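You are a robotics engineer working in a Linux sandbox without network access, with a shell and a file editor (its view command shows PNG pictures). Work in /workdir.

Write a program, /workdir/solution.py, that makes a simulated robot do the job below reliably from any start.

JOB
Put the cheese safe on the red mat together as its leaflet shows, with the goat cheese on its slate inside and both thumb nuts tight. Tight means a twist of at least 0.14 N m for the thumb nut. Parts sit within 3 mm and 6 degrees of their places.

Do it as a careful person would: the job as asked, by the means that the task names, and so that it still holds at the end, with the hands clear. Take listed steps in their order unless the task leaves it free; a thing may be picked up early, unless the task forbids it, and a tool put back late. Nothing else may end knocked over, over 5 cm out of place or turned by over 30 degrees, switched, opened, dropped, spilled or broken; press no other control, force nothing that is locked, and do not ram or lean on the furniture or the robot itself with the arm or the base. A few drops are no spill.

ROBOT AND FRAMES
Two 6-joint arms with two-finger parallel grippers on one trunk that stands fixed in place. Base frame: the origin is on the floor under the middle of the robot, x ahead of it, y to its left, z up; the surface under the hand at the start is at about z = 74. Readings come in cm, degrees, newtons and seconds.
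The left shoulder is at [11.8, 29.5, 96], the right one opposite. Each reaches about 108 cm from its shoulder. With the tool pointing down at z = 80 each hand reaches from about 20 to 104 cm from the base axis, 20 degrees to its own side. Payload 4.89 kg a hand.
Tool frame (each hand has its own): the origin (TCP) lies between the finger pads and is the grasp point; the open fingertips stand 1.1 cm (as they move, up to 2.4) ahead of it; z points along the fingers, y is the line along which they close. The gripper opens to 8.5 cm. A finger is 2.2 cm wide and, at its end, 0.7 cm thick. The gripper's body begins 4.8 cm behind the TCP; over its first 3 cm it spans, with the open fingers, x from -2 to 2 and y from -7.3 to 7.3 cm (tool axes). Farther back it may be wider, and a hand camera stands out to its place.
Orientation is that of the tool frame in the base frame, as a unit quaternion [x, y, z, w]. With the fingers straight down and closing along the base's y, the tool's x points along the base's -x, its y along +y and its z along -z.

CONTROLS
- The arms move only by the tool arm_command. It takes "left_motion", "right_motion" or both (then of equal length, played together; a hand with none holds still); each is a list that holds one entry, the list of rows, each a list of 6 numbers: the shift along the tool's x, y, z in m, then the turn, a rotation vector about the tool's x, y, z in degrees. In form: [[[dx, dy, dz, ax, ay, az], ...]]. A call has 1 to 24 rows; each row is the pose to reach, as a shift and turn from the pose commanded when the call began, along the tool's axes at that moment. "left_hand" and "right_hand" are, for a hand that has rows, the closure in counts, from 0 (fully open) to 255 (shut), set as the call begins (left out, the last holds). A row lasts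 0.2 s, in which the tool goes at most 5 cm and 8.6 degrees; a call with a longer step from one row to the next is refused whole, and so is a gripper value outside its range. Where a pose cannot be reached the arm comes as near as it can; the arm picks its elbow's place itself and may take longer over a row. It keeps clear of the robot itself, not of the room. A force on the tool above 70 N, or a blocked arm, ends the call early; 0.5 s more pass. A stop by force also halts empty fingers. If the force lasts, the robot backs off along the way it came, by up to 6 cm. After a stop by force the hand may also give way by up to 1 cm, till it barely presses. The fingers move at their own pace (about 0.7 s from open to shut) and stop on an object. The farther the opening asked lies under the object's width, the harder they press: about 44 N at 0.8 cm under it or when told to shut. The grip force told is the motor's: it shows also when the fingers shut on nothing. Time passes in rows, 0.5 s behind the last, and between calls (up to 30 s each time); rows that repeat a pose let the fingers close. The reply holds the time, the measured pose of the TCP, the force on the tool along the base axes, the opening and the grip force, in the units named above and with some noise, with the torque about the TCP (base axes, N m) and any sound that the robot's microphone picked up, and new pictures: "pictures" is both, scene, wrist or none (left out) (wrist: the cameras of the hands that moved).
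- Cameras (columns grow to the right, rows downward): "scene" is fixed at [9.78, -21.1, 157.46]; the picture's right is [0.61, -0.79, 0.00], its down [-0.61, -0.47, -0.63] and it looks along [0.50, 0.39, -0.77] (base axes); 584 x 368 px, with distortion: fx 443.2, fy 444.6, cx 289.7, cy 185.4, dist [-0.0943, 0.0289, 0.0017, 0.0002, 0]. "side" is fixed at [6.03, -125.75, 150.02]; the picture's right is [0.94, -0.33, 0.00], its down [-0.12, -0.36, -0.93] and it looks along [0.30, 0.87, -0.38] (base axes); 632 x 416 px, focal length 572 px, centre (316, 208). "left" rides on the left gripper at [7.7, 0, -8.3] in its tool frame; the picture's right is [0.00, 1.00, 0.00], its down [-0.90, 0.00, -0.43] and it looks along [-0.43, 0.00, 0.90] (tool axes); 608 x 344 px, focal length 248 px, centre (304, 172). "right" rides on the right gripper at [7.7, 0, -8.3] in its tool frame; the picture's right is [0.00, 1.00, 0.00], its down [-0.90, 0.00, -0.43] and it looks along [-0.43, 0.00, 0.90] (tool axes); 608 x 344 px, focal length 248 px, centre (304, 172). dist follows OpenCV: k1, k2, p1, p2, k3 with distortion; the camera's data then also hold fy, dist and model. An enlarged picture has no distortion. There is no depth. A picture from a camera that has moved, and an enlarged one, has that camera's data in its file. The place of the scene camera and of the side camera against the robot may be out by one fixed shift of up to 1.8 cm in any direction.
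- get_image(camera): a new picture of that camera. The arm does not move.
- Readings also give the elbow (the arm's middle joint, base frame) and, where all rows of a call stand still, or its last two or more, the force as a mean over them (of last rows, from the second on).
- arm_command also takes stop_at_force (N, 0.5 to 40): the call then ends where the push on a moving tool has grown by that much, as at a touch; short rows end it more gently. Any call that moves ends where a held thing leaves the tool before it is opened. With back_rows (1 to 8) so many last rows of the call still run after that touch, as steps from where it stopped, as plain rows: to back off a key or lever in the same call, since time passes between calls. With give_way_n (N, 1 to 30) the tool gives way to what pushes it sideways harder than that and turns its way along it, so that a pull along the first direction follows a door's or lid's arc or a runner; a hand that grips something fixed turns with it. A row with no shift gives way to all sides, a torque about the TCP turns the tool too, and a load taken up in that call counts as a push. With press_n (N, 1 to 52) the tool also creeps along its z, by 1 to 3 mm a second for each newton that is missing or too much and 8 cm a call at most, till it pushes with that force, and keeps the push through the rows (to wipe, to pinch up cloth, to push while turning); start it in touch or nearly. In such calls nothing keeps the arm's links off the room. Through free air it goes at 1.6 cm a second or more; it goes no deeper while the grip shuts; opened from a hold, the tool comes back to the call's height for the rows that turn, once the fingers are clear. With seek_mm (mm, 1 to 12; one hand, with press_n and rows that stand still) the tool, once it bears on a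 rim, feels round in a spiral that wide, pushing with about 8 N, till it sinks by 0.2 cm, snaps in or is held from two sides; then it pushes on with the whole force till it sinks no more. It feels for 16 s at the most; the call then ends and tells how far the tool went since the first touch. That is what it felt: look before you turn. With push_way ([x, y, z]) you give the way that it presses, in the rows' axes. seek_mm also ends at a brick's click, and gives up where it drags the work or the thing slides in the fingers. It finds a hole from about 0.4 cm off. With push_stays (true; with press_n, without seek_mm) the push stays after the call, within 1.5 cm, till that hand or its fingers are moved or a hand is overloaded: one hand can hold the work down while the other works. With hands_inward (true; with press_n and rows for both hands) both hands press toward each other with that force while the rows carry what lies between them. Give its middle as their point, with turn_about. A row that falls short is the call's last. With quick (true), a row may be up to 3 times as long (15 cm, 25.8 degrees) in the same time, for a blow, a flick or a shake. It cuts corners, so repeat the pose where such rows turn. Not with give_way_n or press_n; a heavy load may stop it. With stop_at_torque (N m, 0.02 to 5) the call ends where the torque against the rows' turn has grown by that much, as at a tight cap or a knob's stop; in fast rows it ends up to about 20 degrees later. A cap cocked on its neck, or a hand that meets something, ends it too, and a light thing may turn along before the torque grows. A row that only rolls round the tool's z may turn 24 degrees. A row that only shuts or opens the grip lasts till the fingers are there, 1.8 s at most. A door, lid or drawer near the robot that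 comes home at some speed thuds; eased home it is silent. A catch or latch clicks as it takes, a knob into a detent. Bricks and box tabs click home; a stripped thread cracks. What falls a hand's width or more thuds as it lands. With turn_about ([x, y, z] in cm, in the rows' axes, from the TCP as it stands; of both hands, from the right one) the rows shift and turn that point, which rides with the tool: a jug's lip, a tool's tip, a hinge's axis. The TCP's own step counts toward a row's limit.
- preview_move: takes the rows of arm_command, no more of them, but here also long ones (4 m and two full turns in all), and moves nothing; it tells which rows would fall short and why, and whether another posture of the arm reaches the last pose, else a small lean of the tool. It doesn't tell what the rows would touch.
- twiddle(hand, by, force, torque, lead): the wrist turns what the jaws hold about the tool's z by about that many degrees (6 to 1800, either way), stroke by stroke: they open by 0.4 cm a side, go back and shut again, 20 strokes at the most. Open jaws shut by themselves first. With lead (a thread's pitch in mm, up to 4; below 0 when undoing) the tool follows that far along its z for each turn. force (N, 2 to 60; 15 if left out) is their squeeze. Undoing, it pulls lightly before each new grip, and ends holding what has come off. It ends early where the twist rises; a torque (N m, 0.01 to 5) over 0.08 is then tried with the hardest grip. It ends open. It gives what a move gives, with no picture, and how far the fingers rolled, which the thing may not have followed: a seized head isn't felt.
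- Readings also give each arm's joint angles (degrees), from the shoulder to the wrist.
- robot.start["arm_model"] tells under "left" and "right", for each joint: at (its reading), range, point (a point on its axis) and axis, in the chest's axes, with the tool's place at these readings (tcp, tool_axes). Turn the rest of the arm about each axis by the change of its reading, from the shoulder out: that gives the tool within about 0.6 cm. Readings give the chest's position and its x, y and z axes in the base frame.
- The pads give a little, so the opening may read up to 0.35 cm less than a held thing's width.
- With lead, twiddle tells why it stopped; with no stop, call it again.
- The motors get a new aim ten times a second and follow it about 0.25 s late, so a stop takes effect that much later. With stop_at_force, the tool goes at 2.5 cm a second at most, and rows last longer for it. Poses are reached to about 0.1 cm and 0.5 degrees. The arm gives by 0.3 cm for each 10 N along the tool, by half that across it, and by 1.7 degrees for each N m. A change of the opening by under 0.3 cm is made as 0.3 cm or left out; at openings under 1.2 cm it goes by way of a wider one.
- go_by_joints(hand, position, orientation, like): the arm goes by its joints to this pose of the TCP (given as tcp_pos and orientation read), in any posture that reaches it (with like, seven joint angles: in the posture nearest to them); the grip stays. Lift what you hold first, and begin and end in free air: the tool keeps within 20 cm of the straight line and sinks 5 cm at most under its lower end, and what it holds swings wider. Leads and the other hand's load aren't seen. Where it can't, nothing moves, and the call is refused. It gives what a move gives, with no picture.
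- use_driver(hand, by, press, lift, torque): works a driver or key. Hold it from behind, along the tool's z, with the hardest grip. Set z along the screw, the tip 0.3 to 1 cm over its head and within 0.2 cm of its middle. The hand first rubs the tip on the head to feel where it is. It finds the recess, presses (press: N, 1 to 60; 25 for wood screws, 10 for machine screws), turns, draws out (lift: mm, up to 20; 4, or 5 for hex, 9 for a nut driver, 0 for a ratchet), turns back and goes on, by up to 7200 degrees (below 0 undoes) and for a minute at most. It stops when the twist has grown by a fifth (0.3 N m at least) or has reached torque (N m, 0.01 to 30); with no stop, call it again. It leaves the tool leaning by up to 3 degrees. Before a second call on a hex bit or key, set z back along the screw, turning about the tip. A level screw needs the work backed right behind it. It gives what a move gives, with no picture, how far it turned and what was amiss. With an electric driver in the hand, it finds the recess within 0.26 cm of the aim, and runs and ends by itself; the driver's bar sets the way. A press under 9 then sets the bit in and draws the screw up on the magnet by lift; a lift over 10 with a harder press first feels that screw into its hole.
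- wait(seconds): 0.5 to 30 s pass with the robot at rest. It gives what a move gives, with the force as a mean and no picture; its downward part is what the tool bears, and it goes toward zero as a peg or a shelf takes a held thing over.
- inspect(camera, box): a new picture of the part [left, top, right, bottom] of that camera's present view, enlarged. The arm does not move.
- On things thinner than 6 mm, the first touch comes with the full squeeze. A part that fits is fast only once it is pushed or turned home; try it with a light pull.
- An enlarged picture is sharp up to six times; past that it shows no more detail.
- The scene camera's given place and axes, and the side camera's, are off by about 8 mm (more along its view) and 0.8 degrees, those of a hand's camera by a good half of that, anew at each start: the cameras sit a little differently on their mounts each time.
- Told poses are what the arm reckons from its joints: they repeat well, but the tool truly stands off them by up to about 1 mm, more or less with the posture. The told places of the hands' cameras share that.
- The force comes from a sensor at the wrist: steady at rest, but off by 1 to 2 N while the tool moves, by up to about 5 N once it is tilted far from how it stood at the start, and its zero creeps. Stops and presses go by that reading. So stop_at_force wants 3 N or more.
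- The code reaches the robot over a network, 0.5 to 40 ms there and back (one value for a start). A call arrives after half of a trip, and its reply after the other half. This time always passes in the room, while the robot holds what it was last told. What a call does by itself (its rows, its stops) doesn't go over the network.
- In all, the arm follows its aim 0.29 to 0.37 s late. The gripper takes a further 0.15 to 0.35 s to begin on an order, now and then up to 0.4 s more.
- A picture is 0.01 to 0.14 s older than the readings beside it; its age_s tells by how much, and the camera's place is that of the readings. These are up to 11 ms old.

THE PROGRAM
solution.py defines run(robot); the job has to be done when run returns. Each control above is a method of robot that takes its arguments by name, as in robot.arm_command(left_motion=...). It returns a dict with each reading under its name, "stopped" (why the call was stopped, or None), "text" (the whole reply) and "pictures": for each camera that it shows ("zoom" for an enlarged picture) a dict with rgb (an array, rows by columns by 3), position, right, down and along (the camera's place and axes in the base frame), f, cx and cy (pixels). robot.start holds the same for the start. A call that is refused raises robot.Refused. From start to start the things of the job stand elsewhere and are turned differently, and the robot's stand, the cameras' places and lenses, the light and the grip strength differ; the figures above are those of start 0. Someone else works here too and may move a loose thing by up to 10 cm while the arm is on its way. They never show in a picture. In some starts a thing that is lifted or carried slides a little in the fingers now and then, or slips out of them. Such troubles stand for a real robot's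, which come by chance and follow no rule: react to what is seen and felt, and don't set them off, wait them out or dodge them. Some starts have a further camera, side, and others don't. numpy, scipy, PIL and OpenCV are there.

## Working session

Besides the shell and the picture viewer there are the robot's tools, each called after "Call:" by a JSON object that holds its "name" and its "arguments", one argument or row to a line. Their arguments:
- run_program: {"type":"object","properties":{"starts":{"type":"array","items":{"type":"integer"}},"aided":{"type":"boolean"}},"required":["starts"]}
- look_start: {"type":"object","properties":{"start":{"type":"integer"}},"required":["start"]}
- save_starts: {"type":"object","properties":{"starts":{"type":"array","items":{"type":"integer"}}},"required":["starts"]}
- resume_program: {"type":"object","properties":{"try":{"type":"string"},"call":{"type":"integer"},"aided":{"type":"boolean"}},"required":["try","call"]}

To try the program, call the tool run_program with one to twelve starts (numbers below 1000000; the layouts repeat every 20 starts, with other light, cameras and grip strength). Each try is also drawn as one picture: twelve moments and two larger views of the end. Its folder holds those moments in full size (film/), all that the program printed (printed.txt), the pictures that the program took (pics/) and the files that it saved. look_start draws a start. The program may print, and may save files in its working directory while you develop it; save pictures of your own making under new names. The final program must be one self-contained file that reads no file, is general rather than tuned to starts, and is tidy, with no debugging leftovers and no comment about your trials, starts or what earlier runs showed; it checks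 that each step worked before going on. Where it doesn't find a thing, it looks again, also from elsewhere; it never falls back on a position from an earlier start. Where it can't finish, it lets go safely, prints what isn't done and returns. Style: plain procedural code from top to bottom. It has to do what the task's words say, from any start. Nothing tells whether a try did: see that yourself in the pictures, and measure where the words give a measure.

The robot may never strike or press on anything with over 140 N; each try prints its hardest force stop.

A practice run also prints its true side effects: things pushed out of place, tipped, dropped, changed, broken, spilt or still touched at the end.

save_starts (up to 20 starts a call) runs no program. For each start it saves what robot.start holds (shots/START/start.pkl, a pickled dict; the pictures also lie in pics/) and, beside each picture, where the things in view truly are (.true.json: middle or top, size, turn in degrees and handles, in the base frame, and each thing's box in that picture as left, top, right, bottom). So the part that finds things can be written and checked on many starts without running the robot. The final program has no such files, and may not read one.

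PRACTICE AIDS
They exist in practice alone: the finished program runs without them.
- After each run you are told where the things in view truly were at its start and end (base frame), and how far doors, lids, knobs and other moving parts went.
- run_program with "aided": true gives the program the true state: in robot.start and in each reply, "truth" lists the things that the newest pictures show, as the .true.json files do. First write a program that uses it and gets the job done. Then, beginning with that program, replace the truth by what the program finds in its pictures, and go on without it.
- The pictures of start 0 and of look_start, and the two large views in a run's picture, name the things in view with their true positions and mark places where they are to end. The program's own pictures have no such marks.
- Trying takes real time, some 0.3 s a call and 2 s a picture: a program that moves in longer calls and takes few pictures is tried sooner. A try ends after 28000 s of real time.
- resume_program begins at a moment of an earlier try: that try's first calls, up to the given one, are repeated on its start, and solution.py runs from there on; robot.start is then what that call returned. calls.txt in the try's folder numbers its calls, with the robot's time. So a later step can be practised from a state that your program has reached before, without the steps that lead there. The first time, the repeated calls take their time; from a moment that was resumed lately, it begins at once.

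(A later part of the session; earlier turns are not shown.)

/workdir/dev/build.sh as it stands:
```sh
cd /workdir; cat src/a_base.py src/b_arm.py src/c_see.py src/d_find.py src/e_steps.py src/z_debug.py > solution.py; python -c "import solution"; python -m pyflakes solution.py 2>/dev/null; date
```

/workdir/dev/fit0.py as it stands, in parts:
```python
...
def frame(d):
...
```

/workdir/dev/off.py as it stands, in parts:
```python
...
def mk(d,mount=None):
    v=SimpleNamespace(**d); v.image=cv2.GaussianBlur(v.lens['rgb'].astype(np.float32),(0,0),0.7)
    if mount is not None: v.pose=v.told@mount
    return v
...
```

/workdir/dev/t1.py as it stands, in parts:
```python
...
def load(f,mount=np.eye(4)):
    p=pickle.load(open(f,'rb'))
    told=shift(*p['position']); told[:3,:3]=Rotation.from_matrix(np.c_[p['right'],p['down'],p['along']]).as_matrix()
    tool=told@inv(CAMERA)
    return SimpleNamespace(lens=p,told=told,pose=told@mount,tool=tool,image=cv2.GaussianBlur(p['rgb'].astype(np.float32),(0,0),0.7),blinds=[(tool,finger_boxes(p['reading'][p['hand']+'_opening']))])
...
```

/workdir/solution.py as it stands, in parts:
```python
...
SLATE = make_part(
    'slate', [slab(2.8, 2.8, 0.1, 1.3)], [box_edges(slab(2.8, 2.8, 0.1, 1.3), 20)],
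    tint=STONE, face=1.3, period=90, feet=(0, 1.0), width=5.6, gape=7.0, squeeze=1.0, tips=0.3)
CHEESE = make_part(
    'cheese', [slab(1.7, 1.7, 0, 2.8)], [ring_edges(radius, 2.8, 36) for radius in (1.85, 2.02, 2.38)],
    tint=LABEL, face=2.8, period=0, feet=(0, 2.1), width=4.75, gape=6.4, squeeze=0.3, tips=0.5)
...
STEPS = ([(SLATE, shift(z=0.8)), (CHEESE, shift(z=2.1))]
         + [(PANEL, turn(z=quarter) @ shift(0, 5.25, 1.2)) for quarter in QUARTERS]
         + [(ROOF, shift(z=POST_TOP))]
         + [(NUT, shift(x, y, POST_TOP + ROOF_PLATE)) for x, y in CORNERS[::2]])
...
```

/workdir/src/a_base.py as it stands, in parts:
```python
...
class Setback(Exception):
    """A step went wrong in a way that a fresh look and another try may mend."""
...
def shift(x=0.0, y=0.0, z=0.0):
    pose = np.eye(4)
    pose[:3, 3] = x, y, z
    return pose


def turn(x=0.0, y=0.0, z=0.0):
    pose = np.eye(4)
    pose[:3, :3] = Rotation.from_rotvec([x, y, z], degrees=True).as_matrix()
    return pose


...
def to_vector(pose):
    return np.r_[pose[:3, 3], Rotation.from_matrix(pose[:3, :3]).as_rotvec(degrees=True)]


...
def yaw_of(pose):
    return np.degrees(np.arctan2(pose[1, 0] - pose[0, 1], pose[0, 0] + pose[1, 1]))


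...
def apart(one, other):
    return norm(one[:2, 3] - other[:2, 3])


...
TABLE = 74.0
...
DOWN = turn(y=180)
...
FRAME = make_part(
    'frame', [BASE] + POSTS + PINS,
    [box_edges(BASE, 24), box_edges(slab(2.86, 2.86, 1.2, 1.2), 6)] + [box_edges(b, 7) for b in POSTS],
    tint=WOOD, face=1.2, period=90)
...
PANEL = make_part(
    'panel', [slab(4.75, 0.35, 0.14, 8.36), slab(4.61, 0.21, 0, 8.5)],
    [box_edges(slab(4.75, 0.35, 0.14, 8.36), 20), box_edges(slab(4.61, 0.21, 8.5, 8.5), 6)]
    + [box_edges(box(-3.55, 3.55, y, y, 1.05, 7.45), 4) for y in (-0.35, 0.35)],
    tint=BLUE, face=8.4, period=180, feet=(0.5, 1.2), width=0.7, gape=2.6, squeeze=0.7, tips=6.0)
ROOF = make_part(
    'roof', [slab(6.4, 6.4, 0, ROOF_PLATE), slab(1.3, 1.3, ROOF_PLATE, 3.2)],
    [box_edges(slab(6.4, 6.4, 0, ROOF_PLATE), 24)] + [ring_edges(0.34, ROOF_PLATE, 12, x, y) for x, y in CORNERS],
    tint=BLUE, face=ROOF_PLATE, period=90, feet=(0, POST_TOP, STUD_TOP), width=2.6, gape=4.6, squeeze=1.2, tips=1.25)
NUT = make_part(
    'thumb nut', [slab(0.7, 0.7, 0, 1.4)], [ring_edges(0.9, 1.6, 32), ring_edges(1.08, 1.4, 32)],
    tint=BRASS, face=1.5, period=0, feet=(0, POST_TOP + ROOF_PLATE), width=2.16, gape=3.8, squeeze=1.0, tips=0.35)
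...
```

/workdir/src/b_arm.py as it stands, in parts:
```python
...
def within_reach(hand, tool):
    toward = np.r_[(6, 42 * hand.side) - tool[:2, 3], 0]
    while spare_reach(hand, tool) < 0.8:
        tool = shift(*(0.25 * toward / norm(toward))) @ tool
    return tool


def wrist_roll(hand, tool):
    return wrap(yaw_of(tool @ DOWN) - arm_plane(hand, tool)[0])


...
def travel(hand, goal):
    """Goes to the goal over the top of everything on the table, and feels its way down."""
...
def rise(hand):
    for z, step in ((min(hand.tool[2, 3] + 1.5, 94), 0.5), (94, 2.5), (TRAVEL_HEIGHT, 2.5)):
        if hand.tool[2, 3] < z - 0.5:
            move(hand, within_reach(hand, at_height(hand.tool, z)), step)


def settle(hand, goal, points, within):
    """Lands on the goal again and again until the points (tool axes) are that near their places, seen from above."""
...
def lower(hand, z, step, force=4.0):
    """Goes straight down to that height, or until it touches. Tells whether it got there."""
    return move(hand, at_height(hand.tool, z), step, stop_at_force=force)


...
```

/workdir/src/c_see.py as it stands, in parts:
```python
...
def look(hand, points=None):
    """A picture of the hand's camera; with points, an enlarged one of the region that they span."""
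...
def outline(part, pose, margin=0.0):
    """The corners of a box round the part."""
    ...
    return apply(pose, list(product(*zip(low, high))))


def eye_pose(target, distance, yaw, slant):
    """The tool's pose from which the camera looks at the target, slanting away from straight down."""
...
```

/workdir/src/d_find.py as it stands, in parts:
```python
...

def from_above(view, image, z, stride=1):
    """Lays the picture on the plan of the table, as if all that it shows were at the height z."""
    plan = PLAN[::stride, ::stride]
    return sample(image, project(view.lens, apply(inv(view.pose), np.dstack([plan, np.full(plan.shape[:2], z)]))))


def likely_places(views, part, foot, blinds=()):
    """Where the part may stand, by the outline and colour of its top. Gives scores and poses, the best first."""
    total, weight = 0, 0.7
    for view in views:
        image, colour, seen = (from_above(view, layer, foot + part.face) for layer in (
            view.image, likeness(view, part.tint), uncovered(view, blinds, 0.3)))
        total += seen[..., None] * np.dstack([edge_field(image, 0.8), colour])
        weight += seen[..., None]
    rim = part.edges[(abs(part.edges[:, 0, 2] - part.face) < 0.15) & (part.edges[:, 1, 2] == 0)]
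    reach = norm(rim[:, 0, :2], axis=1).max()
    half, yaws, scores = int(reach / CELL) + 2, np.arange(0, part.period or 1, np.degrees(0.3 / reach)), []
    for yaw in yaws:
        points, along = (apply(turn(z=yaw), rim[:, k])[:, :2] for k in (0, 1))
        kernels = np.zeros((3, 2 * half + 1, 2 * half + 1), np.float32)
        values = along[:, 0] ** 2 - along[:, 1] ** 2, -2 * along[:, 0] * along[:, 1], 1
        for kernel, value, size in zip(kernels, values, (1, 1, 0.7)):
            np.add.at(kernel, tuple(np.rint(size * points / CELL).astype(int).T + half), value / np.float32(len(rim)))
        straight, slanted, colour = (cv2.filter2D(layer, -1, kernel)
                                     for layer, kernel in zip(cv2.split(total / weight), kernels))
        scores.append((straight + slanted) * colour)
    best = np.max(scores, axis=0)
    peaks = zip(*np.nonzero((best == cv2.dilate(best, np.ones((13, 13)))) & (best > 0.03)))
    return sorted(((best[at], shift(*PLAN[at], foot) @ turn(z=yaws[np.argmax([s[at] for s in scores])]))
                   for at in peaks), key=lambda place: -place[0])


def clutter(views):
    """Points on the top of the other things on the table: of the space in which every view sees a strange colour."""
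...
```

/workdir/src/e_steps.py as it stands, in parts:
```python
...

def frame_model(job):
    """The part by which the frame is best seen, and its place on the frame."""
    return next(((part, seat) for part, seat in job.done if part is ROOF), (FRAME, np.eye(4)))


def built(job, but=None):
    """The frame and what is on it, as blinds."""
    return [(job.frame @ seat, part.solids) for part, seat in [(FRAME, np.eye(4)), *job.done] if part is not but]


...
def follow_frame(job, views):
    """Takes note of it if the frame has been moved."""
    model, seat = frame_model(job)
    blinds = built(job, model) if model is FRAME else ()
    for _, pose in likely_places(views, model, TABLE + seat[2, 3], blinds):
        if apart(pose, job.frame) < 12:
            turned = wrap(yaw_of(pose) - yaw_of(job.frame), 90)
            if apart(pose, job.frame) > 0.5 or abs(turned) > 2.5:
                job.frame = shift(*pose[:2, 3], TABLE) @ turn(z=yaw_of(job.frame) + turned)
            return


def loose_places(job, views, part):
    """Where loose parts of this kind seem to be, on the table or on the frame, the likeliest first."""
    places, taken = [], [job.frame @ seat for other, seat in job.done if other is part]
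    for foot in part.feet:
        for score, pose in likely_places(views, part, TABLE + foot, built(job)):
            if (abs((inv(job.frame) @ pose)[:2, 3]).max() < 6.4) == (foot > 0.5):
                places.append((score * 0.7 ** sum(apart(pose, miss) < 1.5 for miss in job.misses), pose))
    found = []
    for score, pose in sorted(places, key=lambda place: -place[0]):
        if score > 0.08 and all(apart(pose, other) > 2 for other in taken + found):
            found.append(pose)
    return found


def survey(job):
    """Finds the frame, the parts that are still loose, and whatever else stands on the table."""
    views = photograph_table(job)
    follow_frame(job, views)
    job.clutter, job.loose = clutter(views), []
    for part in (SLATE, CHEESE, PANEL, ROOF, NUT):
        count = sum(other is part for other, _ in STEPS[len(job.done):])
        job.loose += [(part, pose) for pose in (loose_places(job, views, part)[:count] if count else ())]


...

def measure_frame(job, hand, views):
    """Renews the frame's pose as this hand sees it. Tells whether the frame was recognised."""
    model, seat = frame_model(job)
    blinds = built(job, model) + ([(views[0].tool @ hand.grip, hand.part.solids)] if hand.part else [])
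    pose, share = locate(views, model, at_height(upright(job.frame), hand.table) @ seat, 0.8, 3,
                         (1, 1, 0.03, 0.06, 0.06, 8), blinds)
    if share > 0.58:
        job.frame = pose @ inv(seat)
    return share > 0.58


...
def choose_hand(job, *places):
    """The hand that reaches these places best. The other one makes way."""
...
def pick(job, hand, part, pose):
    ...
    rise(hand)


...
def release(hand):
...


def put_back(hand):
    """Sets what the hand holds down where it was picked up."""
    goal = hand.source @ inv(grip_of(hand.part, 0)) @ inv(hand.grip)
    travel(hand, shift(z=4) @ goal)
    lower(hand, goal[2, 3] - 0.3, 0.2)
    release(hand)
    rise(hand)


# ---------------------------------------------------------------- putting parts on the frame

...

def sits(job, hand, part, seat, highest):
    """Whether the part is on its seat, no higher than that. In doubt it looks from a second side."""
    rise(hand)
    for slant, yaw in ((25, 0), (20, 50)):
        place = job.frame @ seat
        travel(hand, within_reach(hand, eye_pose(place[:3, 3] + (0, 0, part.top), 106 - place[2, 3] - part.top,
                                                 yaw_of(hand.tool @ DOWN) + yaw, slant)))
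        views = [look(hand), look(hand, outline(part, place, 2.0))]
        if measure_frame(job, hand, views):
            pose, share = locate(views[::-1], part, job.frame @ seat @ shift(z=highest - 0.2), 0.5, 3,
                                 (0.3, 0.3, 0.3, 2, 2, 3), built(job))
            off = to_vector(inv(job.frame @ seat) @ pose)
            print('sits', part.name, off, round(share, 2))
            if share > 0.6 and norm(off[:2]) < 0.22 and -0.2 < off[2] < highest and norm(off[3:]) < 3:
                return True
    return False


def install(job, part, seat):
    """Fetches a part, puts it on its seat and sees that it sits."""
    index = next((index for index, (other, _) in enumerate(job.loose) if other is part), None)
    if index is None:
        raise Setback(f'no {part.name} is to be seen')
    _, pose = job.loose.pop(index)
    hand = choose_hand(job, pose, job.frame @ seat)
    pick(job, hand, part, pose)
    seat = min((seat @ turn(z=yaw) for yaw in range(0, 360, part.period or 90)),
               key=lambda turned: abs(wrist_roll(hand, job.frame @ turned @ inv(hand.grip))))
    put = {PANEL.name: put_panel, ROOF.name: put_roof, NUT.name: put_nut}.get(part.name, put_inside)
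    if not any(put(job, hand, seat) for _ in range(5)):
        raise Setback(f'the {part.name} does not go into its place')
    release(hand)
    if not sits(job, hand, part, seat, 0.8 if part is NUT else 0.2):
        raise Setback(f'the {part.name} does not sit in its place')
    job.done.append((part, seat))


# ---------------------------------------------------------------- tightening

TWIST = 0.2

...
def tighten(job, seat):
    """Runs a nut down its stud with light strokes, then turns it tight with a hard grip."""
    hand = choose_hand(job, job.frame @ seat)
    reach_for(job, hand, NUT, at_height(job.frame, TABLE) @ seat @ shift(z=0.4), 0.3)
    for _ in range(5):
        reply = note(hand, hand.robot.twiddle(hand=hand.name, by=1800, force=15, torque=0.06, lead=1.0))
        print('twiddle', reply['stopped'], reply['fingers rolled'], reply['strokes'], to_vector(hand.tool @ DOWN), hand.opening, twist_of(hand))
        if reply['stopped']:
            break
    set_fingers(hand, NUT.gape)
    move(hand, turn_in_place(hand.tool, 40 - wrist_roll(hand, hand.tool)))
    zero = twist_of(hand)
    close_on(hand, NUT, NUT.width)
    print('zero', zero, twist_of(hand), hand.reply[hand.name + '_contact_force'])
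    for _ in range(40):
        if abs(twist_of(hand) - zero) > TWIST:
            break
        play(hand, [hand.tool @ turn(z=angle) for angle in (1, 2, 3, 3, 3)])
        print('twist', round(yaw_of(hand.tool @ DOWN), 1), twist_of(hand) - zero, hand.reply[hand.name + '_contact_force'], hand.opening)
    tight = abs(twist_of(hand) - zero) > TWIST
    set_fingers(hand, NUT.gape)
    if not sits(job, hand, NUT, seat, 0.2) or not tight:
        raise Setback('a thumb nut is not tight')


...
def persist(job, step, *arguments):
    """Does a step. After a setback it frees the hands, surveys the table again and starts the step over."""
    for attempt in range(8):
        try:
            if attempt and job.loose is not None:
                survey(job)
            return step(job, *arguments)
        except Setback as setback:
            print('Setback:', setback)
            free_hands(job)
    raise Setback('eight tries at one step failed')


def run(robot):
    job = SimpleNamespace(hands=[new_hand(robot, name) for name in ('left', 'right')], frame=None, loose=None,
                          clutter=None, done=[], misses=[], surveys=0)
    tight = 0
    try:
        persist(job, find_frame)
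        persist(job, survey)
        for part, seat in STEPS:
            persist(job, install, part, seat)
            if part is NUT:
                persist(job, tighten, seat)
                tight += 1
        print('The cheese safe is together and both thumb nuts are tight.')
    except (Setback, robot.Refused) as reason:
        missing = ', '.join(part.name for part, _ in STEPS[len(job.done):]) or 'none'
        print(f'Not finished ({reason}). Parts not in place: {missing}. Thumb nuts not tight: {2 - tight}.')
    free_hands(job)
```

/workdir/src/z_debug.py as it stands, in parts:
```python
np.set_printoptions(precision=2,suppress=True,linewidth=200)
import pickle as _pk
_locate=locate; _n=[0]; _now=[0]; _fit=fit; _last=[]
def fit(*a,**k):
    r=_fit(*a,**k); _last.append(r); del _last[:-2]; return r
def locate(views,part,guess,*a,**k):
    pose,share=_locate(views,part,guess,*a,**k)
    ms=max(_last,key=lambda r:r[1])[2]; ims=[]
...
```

```bash
cd /workdir; python - <<'E'
import re
p='src/e_steps.py'; s=open(p).read()
old=s[s.index('def sits('):s.index('# ---------------------------------------------------------------- tightening')]
new='''def sits(job, hand, part, seat, highest):
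    """Whether the part is on its seat, no higher than that, as seen from two sides."""
    rise(hand)
    for yaw in (0, 40):
        views = []
        for aside in (-7, 7):
            eye = eye_pose(job.frame[:3, 3] + (0, 0, 9), 23, yaw_of(hand.tool @ DOWN) + yaw * (aside < 0), 25.5)
            travel(hand, within_reach(hand, eye @ shift(y=aside)))
            views.append(look(hand, outline(FRAME, job.frame, 2.0)))
        if measure_frame(job, hand, views, [(part, seat)]):
            pose, share = locate(views, part, job.frame @ seat @ shift(z=highest - 0.25), 0.4, 3,
                                 (0.15, 0.15, 0.3, 0.7, 0.7, 2), built(job))
            off = to_vector(inv(job.frame @ seat @ shift(z=part.top / 2)) @ pose @ shift(z=part.top / 2))
            print('sits', part.name, off, round(share, 2))
            if share > 0.55 and norm(off[:2]) < 0.25 and -0.25 < off[2] < highest and norm(off[3:]) < 4:
                return True
    return False


def fetch_and_put(job, part, seat):
    """Gives the hand that did it. A part that lies on the frame is taken before any other."""
    loose = [item for item in job.loose if item[0] is part]
    if not loose:
        raise Setback(f'no {part.name} is to be seen')
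    _, pose = item = min(loose, key=lambda item: item[1][2, 3] < TABLE + 0.7)
    job.loose = [other for other in job.loose if other is not item]
    hand = choose_hand(job, pose, job.frame @ seat)
    pick(job, hand, part, pose)
    seat = min((seat @ turn(z=yaw) for yaw in range(0, 360, part.period or 90)),
               key=lambda turned: abs(wrist_roll(hand, job.frame @ turned @ inv(hand.grip))))
    put = {PANEL.name: put_panel, ROOF.name: put_roof, NUT.name: put_nut}.get(part.name, put_inside)
    if not any(put(job, hand, seat) for _ in range(5)):
        raise Setback(f'the {part.name} does not go into its place')
    release(hand)
    return hand


def install(job, part, seat):
    """Puts a part on its seat, unless an earlier try has left it there, and sees that it sits."""
    highest = 0.8 if part is NUT else 0.25
    if job.attempt and sits(job, choose_hand(job, job.frame @ seat), part, seat, highest):
        job.loose = [item for item in job.loose if item[0] is not part or apart(item[1], job.frame @ seat) > 2]
    elif not sits(job, fetch_and_put(job, part, seat), part, seat, highest):
        raise Setback(f'the {part.name} does not sit in its place')
    job.done.append((part, seat))


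'''
s=s.replace(old,new)
s=s.replace('''def frame_model(job):
    """The part by which the frame is best seen, and its place on the frame."""
    return next(((part, seat) for part, seat in job.done if part is ROOF), (FRAME, np.eye(4)))


def built(job, but=None):
    """The frame and what is on it, as blinds."""
    return [(job.frame @ seat, part.solids) for part, seat in [(FRAME, np.eye(4)), *job.done] if part is not but]
''','''def frame_model(fitted):
    """The part by which the frame is best seen once these parts are on it, and its seat."""
    return next(((part, seat) for part, seat in fitted if part is ROOF), (FRAME, np.eye(4)))


def built(job, but=None, more=()):
    """The frame and what is on it, as blinds."""
    return [(job.frame @ seat, part.solids) for part, seat in [(FRAME, np.eye(4)), *job.done, *more] if part is not but]
''')
s=s.replace('''    model, seat = frame_model(job)
    blinds = built(job, model) if model is FRAME else ()
    for _, pose in likely_places(views, model, TABLE + seat[2, 3], blinds):
        if apart(pose, job.frame) < 12:
''','''    model, seat = frame_model(job.done)
    for score, pose in likely_places(views, model, TABLE + seat[2, 3]):
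        print('follow', model.name, round(score, 2), to_vector(pose))
        if score > 0.15 and apart(pose, job.frame) < 12:
''')
s=s.replace('''def measure_frame(job, hand, views):
    """Renews the frame's pose as this hand sees it. Tells whether the frame was recognised."""
    model, seat = frame_model(job)
    blinds = built(job, model) + (''','''def measure_frame(job, hand, views, more=()):
    """Renews the frame's pose as this hand sees it. Tells whether the frame was recognised."""
    model, seat = frame_model([*job.done, *more])
    blinds = built(job, model, more) + (''')
s=s.replace('''    for attempt in range(8):
        try:
            if attempt and job.loose is not None:''','''    for job.attempt in range(8):
        try:
            if job.attempt and job.loose is not None:''')
s=s.replace("misses=[], surveys=0)","misses=[], surveys=0, attempt=0)")
s=s.replace('''    travel(hand, shift(z=4) @ goal)
    lower(hand, goal[2, 3] - 0.3, 0.2)
    release(hand)''','''    travel(hand, shift(z=4) @ goal)
    for aside in (0, 0.15, -0.15, 0):
        settle(hand, shift(z=2) @ goal @ shift(y=aside), outline(hand.part, hand.grip)[::2], 0.06)
        lower(hand, goal[2, 3] - 0.3, 0.2)
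        if hand.tool[2, 3] < goal[2, 3] + 0.3:
            break
    release(hand)''')
s=s.replace("sits(job, hand, NUT, seat, 0.2)","sits(job, hand, NUT, seat, 0.25)")
open(p,'w').write(s)

p='src/d_find.py'; s=open(p).read()
s=s.replace('''    total, weight = 0, 0.7
    for view in views:''','''    total, weight = 0, 0.7
    blinds = [(pose, cut_below(boxes, foot + part.face - pose[2, 3])) for pose, boxes in blinds]
    for view in views:''')
s=s.replace('''def from_above(''','''def cut_below(boxes, z):
    return np.maximum(boxes[boxes[:, 1, 2] > z], (-np.inf, -np.inf, z))


def from_above(''')
open(p,'w').write(s)

p='src/z_debug.py'; s=open(p).read()
s=s.replace("import pickle as _pk\n",'''import pickle as _pk
import builtins as _b
def print(*a):
    with open('log.txt','a') as f: _b.print(*a,file=f)
    if str(a[0]).startswith(('Setback','Not fin','The cheese','SOUND','STOP')): _b.print(f'{_now[0]:.0f}',*a)
''')
open(p,'w').write(s)
E
sh dev/build.sh; cat dev/s1.py; cat dev/f1.py
```

```text
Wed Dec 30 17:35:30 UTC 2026
exec(open('/workdir/solution.py').read().split("\nnp.set_printoptions")[0]); exec('import sys'+open('/workdir/dev/off.py').read().split('exec(src)')[1].replace('\n','\nimport pickle,time,glob\n',1))
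M=pickle.load(open('/workdir/dev/mounts.pkl','rb'))
for s in range(100,120):
    V,t=survey_data(s,M[s]); F=true_poses(t,'cheese safe frame')[0]
    hs=[SimpleNamespace(name=n,side=k,lens=V[0].lens,part=None) for n,k in(('left',1),('right',-1))]
    job=SimpleNamespace(hands=hs,frame=F,done=[],misses=[],surveys=0)
    turn_to_studs(job,[mk(d,M[s]['right']) for d in pickle.load(open(rundir(s)+'/calib.pkl','rb')) if d['hand']=='right']); print(s,'true yaw',yaw_of(F))
    photograph_table=lambda job:V; park=lambda h:0
    t0=time.time(); survey(job); t1=time.time()
    for part,seat in STEPS:
        i=next(i for i,(o,_) in enumerate(job.loose) if o is part); _,pose=job.loose.pop(i)
        h=choose_hand(job,pose,job.frame@seat)
        choose_grip(job,h,part,pose,built(job)+[(p,o.solids) for o,p in job.loose]); job.done.append((part,seat))
    print('time',t1-t0,time.time()-t1)
exec(open('/workdir/dev/off.py').read())
M=pickle.load(open('/workdir/dev/mounts.pkl','rb'))
N={'frame':'cheese safe frame','slate':'cheese slate','cheese':'goat cheese box','panel':'gauze panel','roof':'cheese safe roof','thumb nut':'thumb nut'}
for s in range(100,120):
    V,t=survey_data(s,M[s]); V0,_=survey_data(s); t0=time.time(); o=[]
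    F=true_poses(t,N['frame'])[0]
    for part in(FRAME,SLATE,CHEESE,PANEL,ROOF,NUT):
        T=true_poses(t,N[part.name]); pl=likely_places(V0 if part is FRAME else V,part,74.5 if part is PANEL else 74,[] if part in(FRAME,PANEL) else [(F,FRAME.solids)])
        good=[];bad=[(0,np.eye(4))]
        for sc,p in pl:
            d=[apart(p,q) for q in T]; k=np.argmin(d)
            if d[k]<1.5: good.append((sc,d[k],abs(wrap(yaw_of(p)-yaw_of(T[k]),part.period)) if part.period else 0))
            else: bad.append((sc,p))
        g=np.array(good[:len(T)]+[(0,9,9)]*(len(T)-len(good))); b=max(bad,key=lambda x:x[0])
        o.append(f"{part.name[:2]} {g[:,0].min():.2f}/{b[0]:.2f}{'!!' if b[0]>.7*g[:,0].min() else ''} {g[:,1].max():.1f},{g[:,2].max():.0f}"+(f"@{b[1][0,3]:.0f},{b[1][1,3]:.0f}" if b[0]>.7*g[:,0].min() else ''))
    print(s,' | '.join(o),round(time.time()-t0,1),flush=True)
```

```bash
cd /workdir; cat > dev/s2.py <<'E'
import pickle,time,glob,sys
exec(open('/workdir/solution.py').read().split("\nnp.set_printoptions")[0]); exec('import sys'+open('/workdir/dev/off.py').read().split('exec(src)')[1])
for f in sys.argv[1:]:
    vs,F,n=pickle.load(open(f,'rb')); V=[mk(d) for d in vs]
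    print('==',f,n,to_vector(F))
    for model,z in((FRAME,0),(ROOF,9.8)):
        print(model.name,[(round(float(sc),2),to_vector(p)[[0,1,5]].round(1).tolist()) for sc,p in likely_places(V,model,TABLE+z)[:3]])
    job=SimpleNamespace(frame=F,done=STEPS[:n],misses=[])
    for part in (SLATE,CHEESE,PANEL,ROOF,NUT):
        for foot in part.feet:
            pl=[(round(float(sc),2),to_vector(p)[[0,1,5]].round(1).tolist()) for sc,p in likely_places(V,part,TABLE+foot,built(job)) if (abs((inv(F)@p)[:2,3]).max()<6.4)==(foot>.5)][:5]
            print('  ',part.name,foot,pl)
E
python dev/s2.py runs/017_start20/survey3.pkl runs/017_start24/survey3.pkl runs/017_start25/survey3.pkl runs/017_start22/survey3.pkl
```

```text
== runs/017_start20/survey3.pkl 6 [ 59.182   4.679  74.     -0.032   0.032 -96.716]
frame [(0.1, [48.2, 22.5, 88.9]), (0.06, [45.2, 22.0, 4.0]), (0.06, [52.8, 22.2, 88.9])]
roof [(0.38, [59.2, 4.8, 83.0]), (0.07, [58.5, -3.2, 88.9]), (0.05, [66.8, 4.2, 88.9])]
   slate 0 [(0.09, [51.8, 34.0, 86.5]), (0.07, [56.2, 34.0, 0.0]), (0.07, [62.2, 41.0, 86.5]), (0.06, [68.0, 40.8, 0.0]), (0.04, [52.5, 45.0, 0.0])]
   slate 1.0 []
   cheese 0 [(0.22, [52.0, -54.2, 0.0]), (0.12, [61.0, 51.0, 0.0]), (0.11, [56.0, -44.2, 0.0]), (0.1, [80.5, -12.2, 0.0]), (0.09, [42.8, 10.2, 0.0])]
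   cheese 2.1 []
   panel 0.5 [(0.08, [52.8, 5.0, 83.2]), (0.06, [59.0, -2.5, 173.6]), (0.06, [82.0, -20.0, 0.0]), (0.06, [80.0, -20.0, 0.0]), (0.04, [58.0, 12.8, 166.3])]
   panel 1.2 [(0.14, [59.8, 11.0, 173.6]), (0.13, [53.0, 5.8, 83.2]), (0.08, [57.0, 6.5, 75.9]), (0.07, [61.5, 6.0, 90.4]), (0.07, [58.2, 3.0, 130.2])]
   roof 0 []
   roof 9.8 [(0.33, [59.2, 4.8, 83.0])]
   roof 11.4 [(0.2, [59.2, 5.2, 83.0])]
   thumb nut 0 [(0.36, [71.2, -3.2, 0.0]), (0.33, [42.5, 10.2, 0.0]), (0.18, [53.8, -28.2, 0.0]), (0.13, [52.0, -54.8, 0.0]), (0.13, [46.0, -24.8, 0.0])]
   thumb nut 10.65 [(0.12, [59.5, 4.5, 0.0])]
== runs/017_start24/survey3.pkl 2 [  60.301   -0.051   73.985    0.011    0.006 -101.501]
frame [(0.09, [60.0, 0.0, 77.1]), (0.06, [52.0, 14.8, 87.0]), (0.04, [47.0, 15.0, 87.0])]
roof [(0.05, [53.8, -22.2, 0.0]), (0.03, [47.0, -18.8, 65.2]), (0.03, [53.5, 16.0, 2.0])]
   slate 0 [(0.14, [51.8, 29.2, 86.5]), (0.13, [56.0, 29.2, 86.5]), (0.09, [48.0, 29.2, 86.5]), (0.09, [62.2, 36.8, 13.7]), (0.08, [70.8, 33.2, 0.0])]
   slate 1.0 [(0.05, [60.8, 0.5, 77.4])]
   cheese 0 [(0.19, [51.8, -59.0, 0.0]), (0.14, [60.2, 45.8, 0.0]), (0.12, [42.0, -8.0, 0.0]), (0.12, [56.2, -48.2, 0.0]), (0.12, [94.8, -26.8, 0.0])]
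   cheese 2.1 [(0.6, [60.2, 0.0, 0.0])]
   panel 0.5 [(0.34, [44.5, 15.8, 86.8]), (0.27, [48.8, 15.5, 86.8]), (0.19, [53.0, 15.5, 86.8]), (0.11, [52.8, -21.5, 75.9]), (0.09, [47.0, -24.8, 155.5])]
   panel 1.2 [(0.35, [65.5, -0.8, 79.6])]
   roof 0 [(0.48, [51.0, -17.8, 67.2]), (0.05, [52.0, 14.8, 85.0]), (0.04, [48.8, 15.5, 4.0]), (0.04, [59.2, -18.5, 0.0]), (0.04, [51.5, -9.2, 88.9])]
   roof 9.8 []
   roof 11.4 []
   thumb nut 0 [(0.31, [41.8, -6.0, 0.0]), (0.18, [54.0, -33.2, 0.0]), (0.17, [74.2, 6.5, 0.0]), (0.14, [51.0, -17.2, 0.0]), (0.14, [72.5, -29.5, 0.0])]
   thumb nut 10.65 [(0.04, [59.2, 1.0, 0.0]), (0.03, [64.5, -5.0, 0.0])]
== runs/017_start25/survey3.pkl 6 [ 55.841   5.246  73.997  -0.002  -0.002 -96.24 ]
frame [(0.07, [56.0, 22.5, 88.9]), (0.04, [52.0, 24.5, 83.0]), (0.04, [60.0, 22.2, 88.9])]
roof [(0.06, [40.8, -22.5, 67.2]), (0.04, [56.8, 5.0, 87.0]), (0.04, [54.2, 5.2, 83.0])]
   slate 0 [(0.08, [52.0, 34.0, 86.5]), (0.07, [56.5, 34.0, 0.0]), (0.06, [68.2, 40.8, 0.0]), (0.05, [62.5, 41.5, 86.5]), (0.05, [48.0, 34.0, 0.0])]
   slate 1.0 []
   cheese 0 [(0.2, [51.8, -54.2, 0.0]), (0.14, [61.0, 51.0, 0.0]), (0.09, [81.5, -2.5, 0.0]), (0.08, [80.0, -47.2, 0.0]), (0.08, [76.8, -18.2, 0.0])]
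   cheese 2.1 [(0.47, [55.8, 5.2, 0.0])]
   panel 0.5 [(0.12, [37.5, -26.2, 162.7]), (0.11, [34.2, -21.0, 68.7]), (0.11, [47.0, -22.5, 68.7]), (0.1, [37.2, -21.5, 75.9]), (0.09, [43.5, -22.8, 79.6])]
   panel 1.2 [(0.05, [62.2, 5.2, 83.2]), (0.03, [54.2, 3.8, 173.6])]
   roof 0 [(0.39, [39.5, -19.5, 71.2]), (0.03, [38.5, -27.0, 0.0])]
   roof 9.8 [(0.04, [56.8, 5.0, 87.0]), (0.04, [54.2, 5.2, 83.0]), (0.04, [56.5, 6.8, 87.0])]
   roof 11.4 [(0.03, [55.8, 7.5, 85.0])]
   thumb nut 0 [(0.41, [71.2, 8.8, 0.0]), (0.35, [66.0, 1.2, 0.0]), (0.17, [54.0, -28.5, 0.0]), (0.16, [39.2, -19.0, 0.0]), (0.14, [52.0, -54.8, 0.0])]
   thumb nut 10.65 [(0.07, [54.8, 8.8, 0.0]), (0.07, [58.0, 9.5, 0.0]), (0.04, [57.8, 4.8, 0.0]), (0.03, [50.0, 6.2, 0.0])]
== runs/017_start22/survey3.pkl 0 [ 61.255   6.077  74.014   0.001   0.032 -88.052]
frame [(0.17, [61.2, 6.0, 2.0]), (0.05, [61.5, 2.5, 4.0]), (0.05, [61.2, 9.5, 2.0])]
roof [(0.07, [55.8, -18.8, 88.9]), (0.07, [53.5, -18.8, 88.9]), (0.06, [58.5, -18.8, 2.0])]
   slate 0 [(0.41, [73.2, -30.5, 86.5]), (0.11, [51.8, 34.0, 86.5]), (0.08, [56.2, 34.0, 0.0]), (0.07, [62.0, 38.8, 86.5]), (0.07, [68.0, 40.5, 86.5])]
   slate 1.0 []
   cheese 0 [(0.49, [72.2, 3.2, 0.0]), (0.21, [51.8, -54.2, 0.0]), (0.14, [90.5, 21.8, 0.0]), (0.12, [60.2, 50.8, 0.0]), (0.11, [99.8, 22.2, 0.0])]
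   cheese 2.1 []
   panel 0.5 [(0.42, [55.0, 21.8, 104.9]), (0.38, [59.0, 22.8, 104.9]), (0.34, [63.2, 23.5, 104.9]), (0.34, [67.2, 24.5, 104.9]), (0.13, [54.5, -13.5, 10.8])]
   panel 1.2 []
   roof 0 [(0.5, [55.0, -15.2, 7.9]), (0.05, [61.2, 24.0, 11.9]), (0.04, [58.8, 23.5, 13.8]), (0.03, [56.2, -22.8, 7.9])]
   roof 9.8 []
   roof 11.4 []
   thumb nut 0 [(0.37, [47.8, 3.0, 0.0]), (0.35, [42.8, 14.8, 0.0]), (0.19, [53.8, -28.5, 0.0]), (0.16, [55.0, -14.8, 0.0]), (0.14, [52.0, -54.8, 0.0])]
   thumb nut 10.65 [(0.09, [62.5, 8.5, 0.0]), (0.08, [62.8, 5.8, 0.0]), (0.08, [57.0, 5.5, 0.0]), (0.07, [60.0, 8.2, 0.0]), (0.07, [60.0, 5.8, 0.0])]
```

```bash
cd /workdir; python - <<'E'
p='src/e_steps.py'; s=open(p).read()
s=s.replace('''                places.append((score * 0.7 ** sum(apart(pose, miss) < 1.5 for miss in job.misses), pose))
''','''                known = any(other is part and apart(pose, place) < 1 for other, place in job.loose or ())
                places.append((score * 1.5 ** known * 0.7 ** sum(apart(pose, m) < 1.5 for m in job.misses), pose))
''')
s=s.replace('''    job.clutter, job.loose = clutter(views), []
    for part in (SLATE, CHEESE, PANEL, ROOF, NUT):
        count = sum(other is part for other, _ in STEPS[len(job.done):])
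        job.loose += [(part, pose) for pose in (loose_places(job, views, part)[:count] if count else ())]
''','''    loose = []
    for part in (SLATE, CHEESE, PANEL, ROOF, NUT):
        count = sum(other is part for other, _ in STEPS[len(job.done):])
        loose += [(part, pose) for pose in (loose_places(job, views, part)[:count] if count else ())]
    job.clutter, job.loose = clutter(views), loose
''')
s=s.replace("if score > 0.15 and apart(pose, job.frame) < 12:","if score > 0.12 and apart(pose, job.frame) < 12:")
s=s.replace("        print('follow', model.name, round(score, 2), to_vector(pose))\n","")
open(p,'w').write(s)
E
sh dev/build.sh
```

```text
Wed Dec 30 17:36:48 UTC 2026
```

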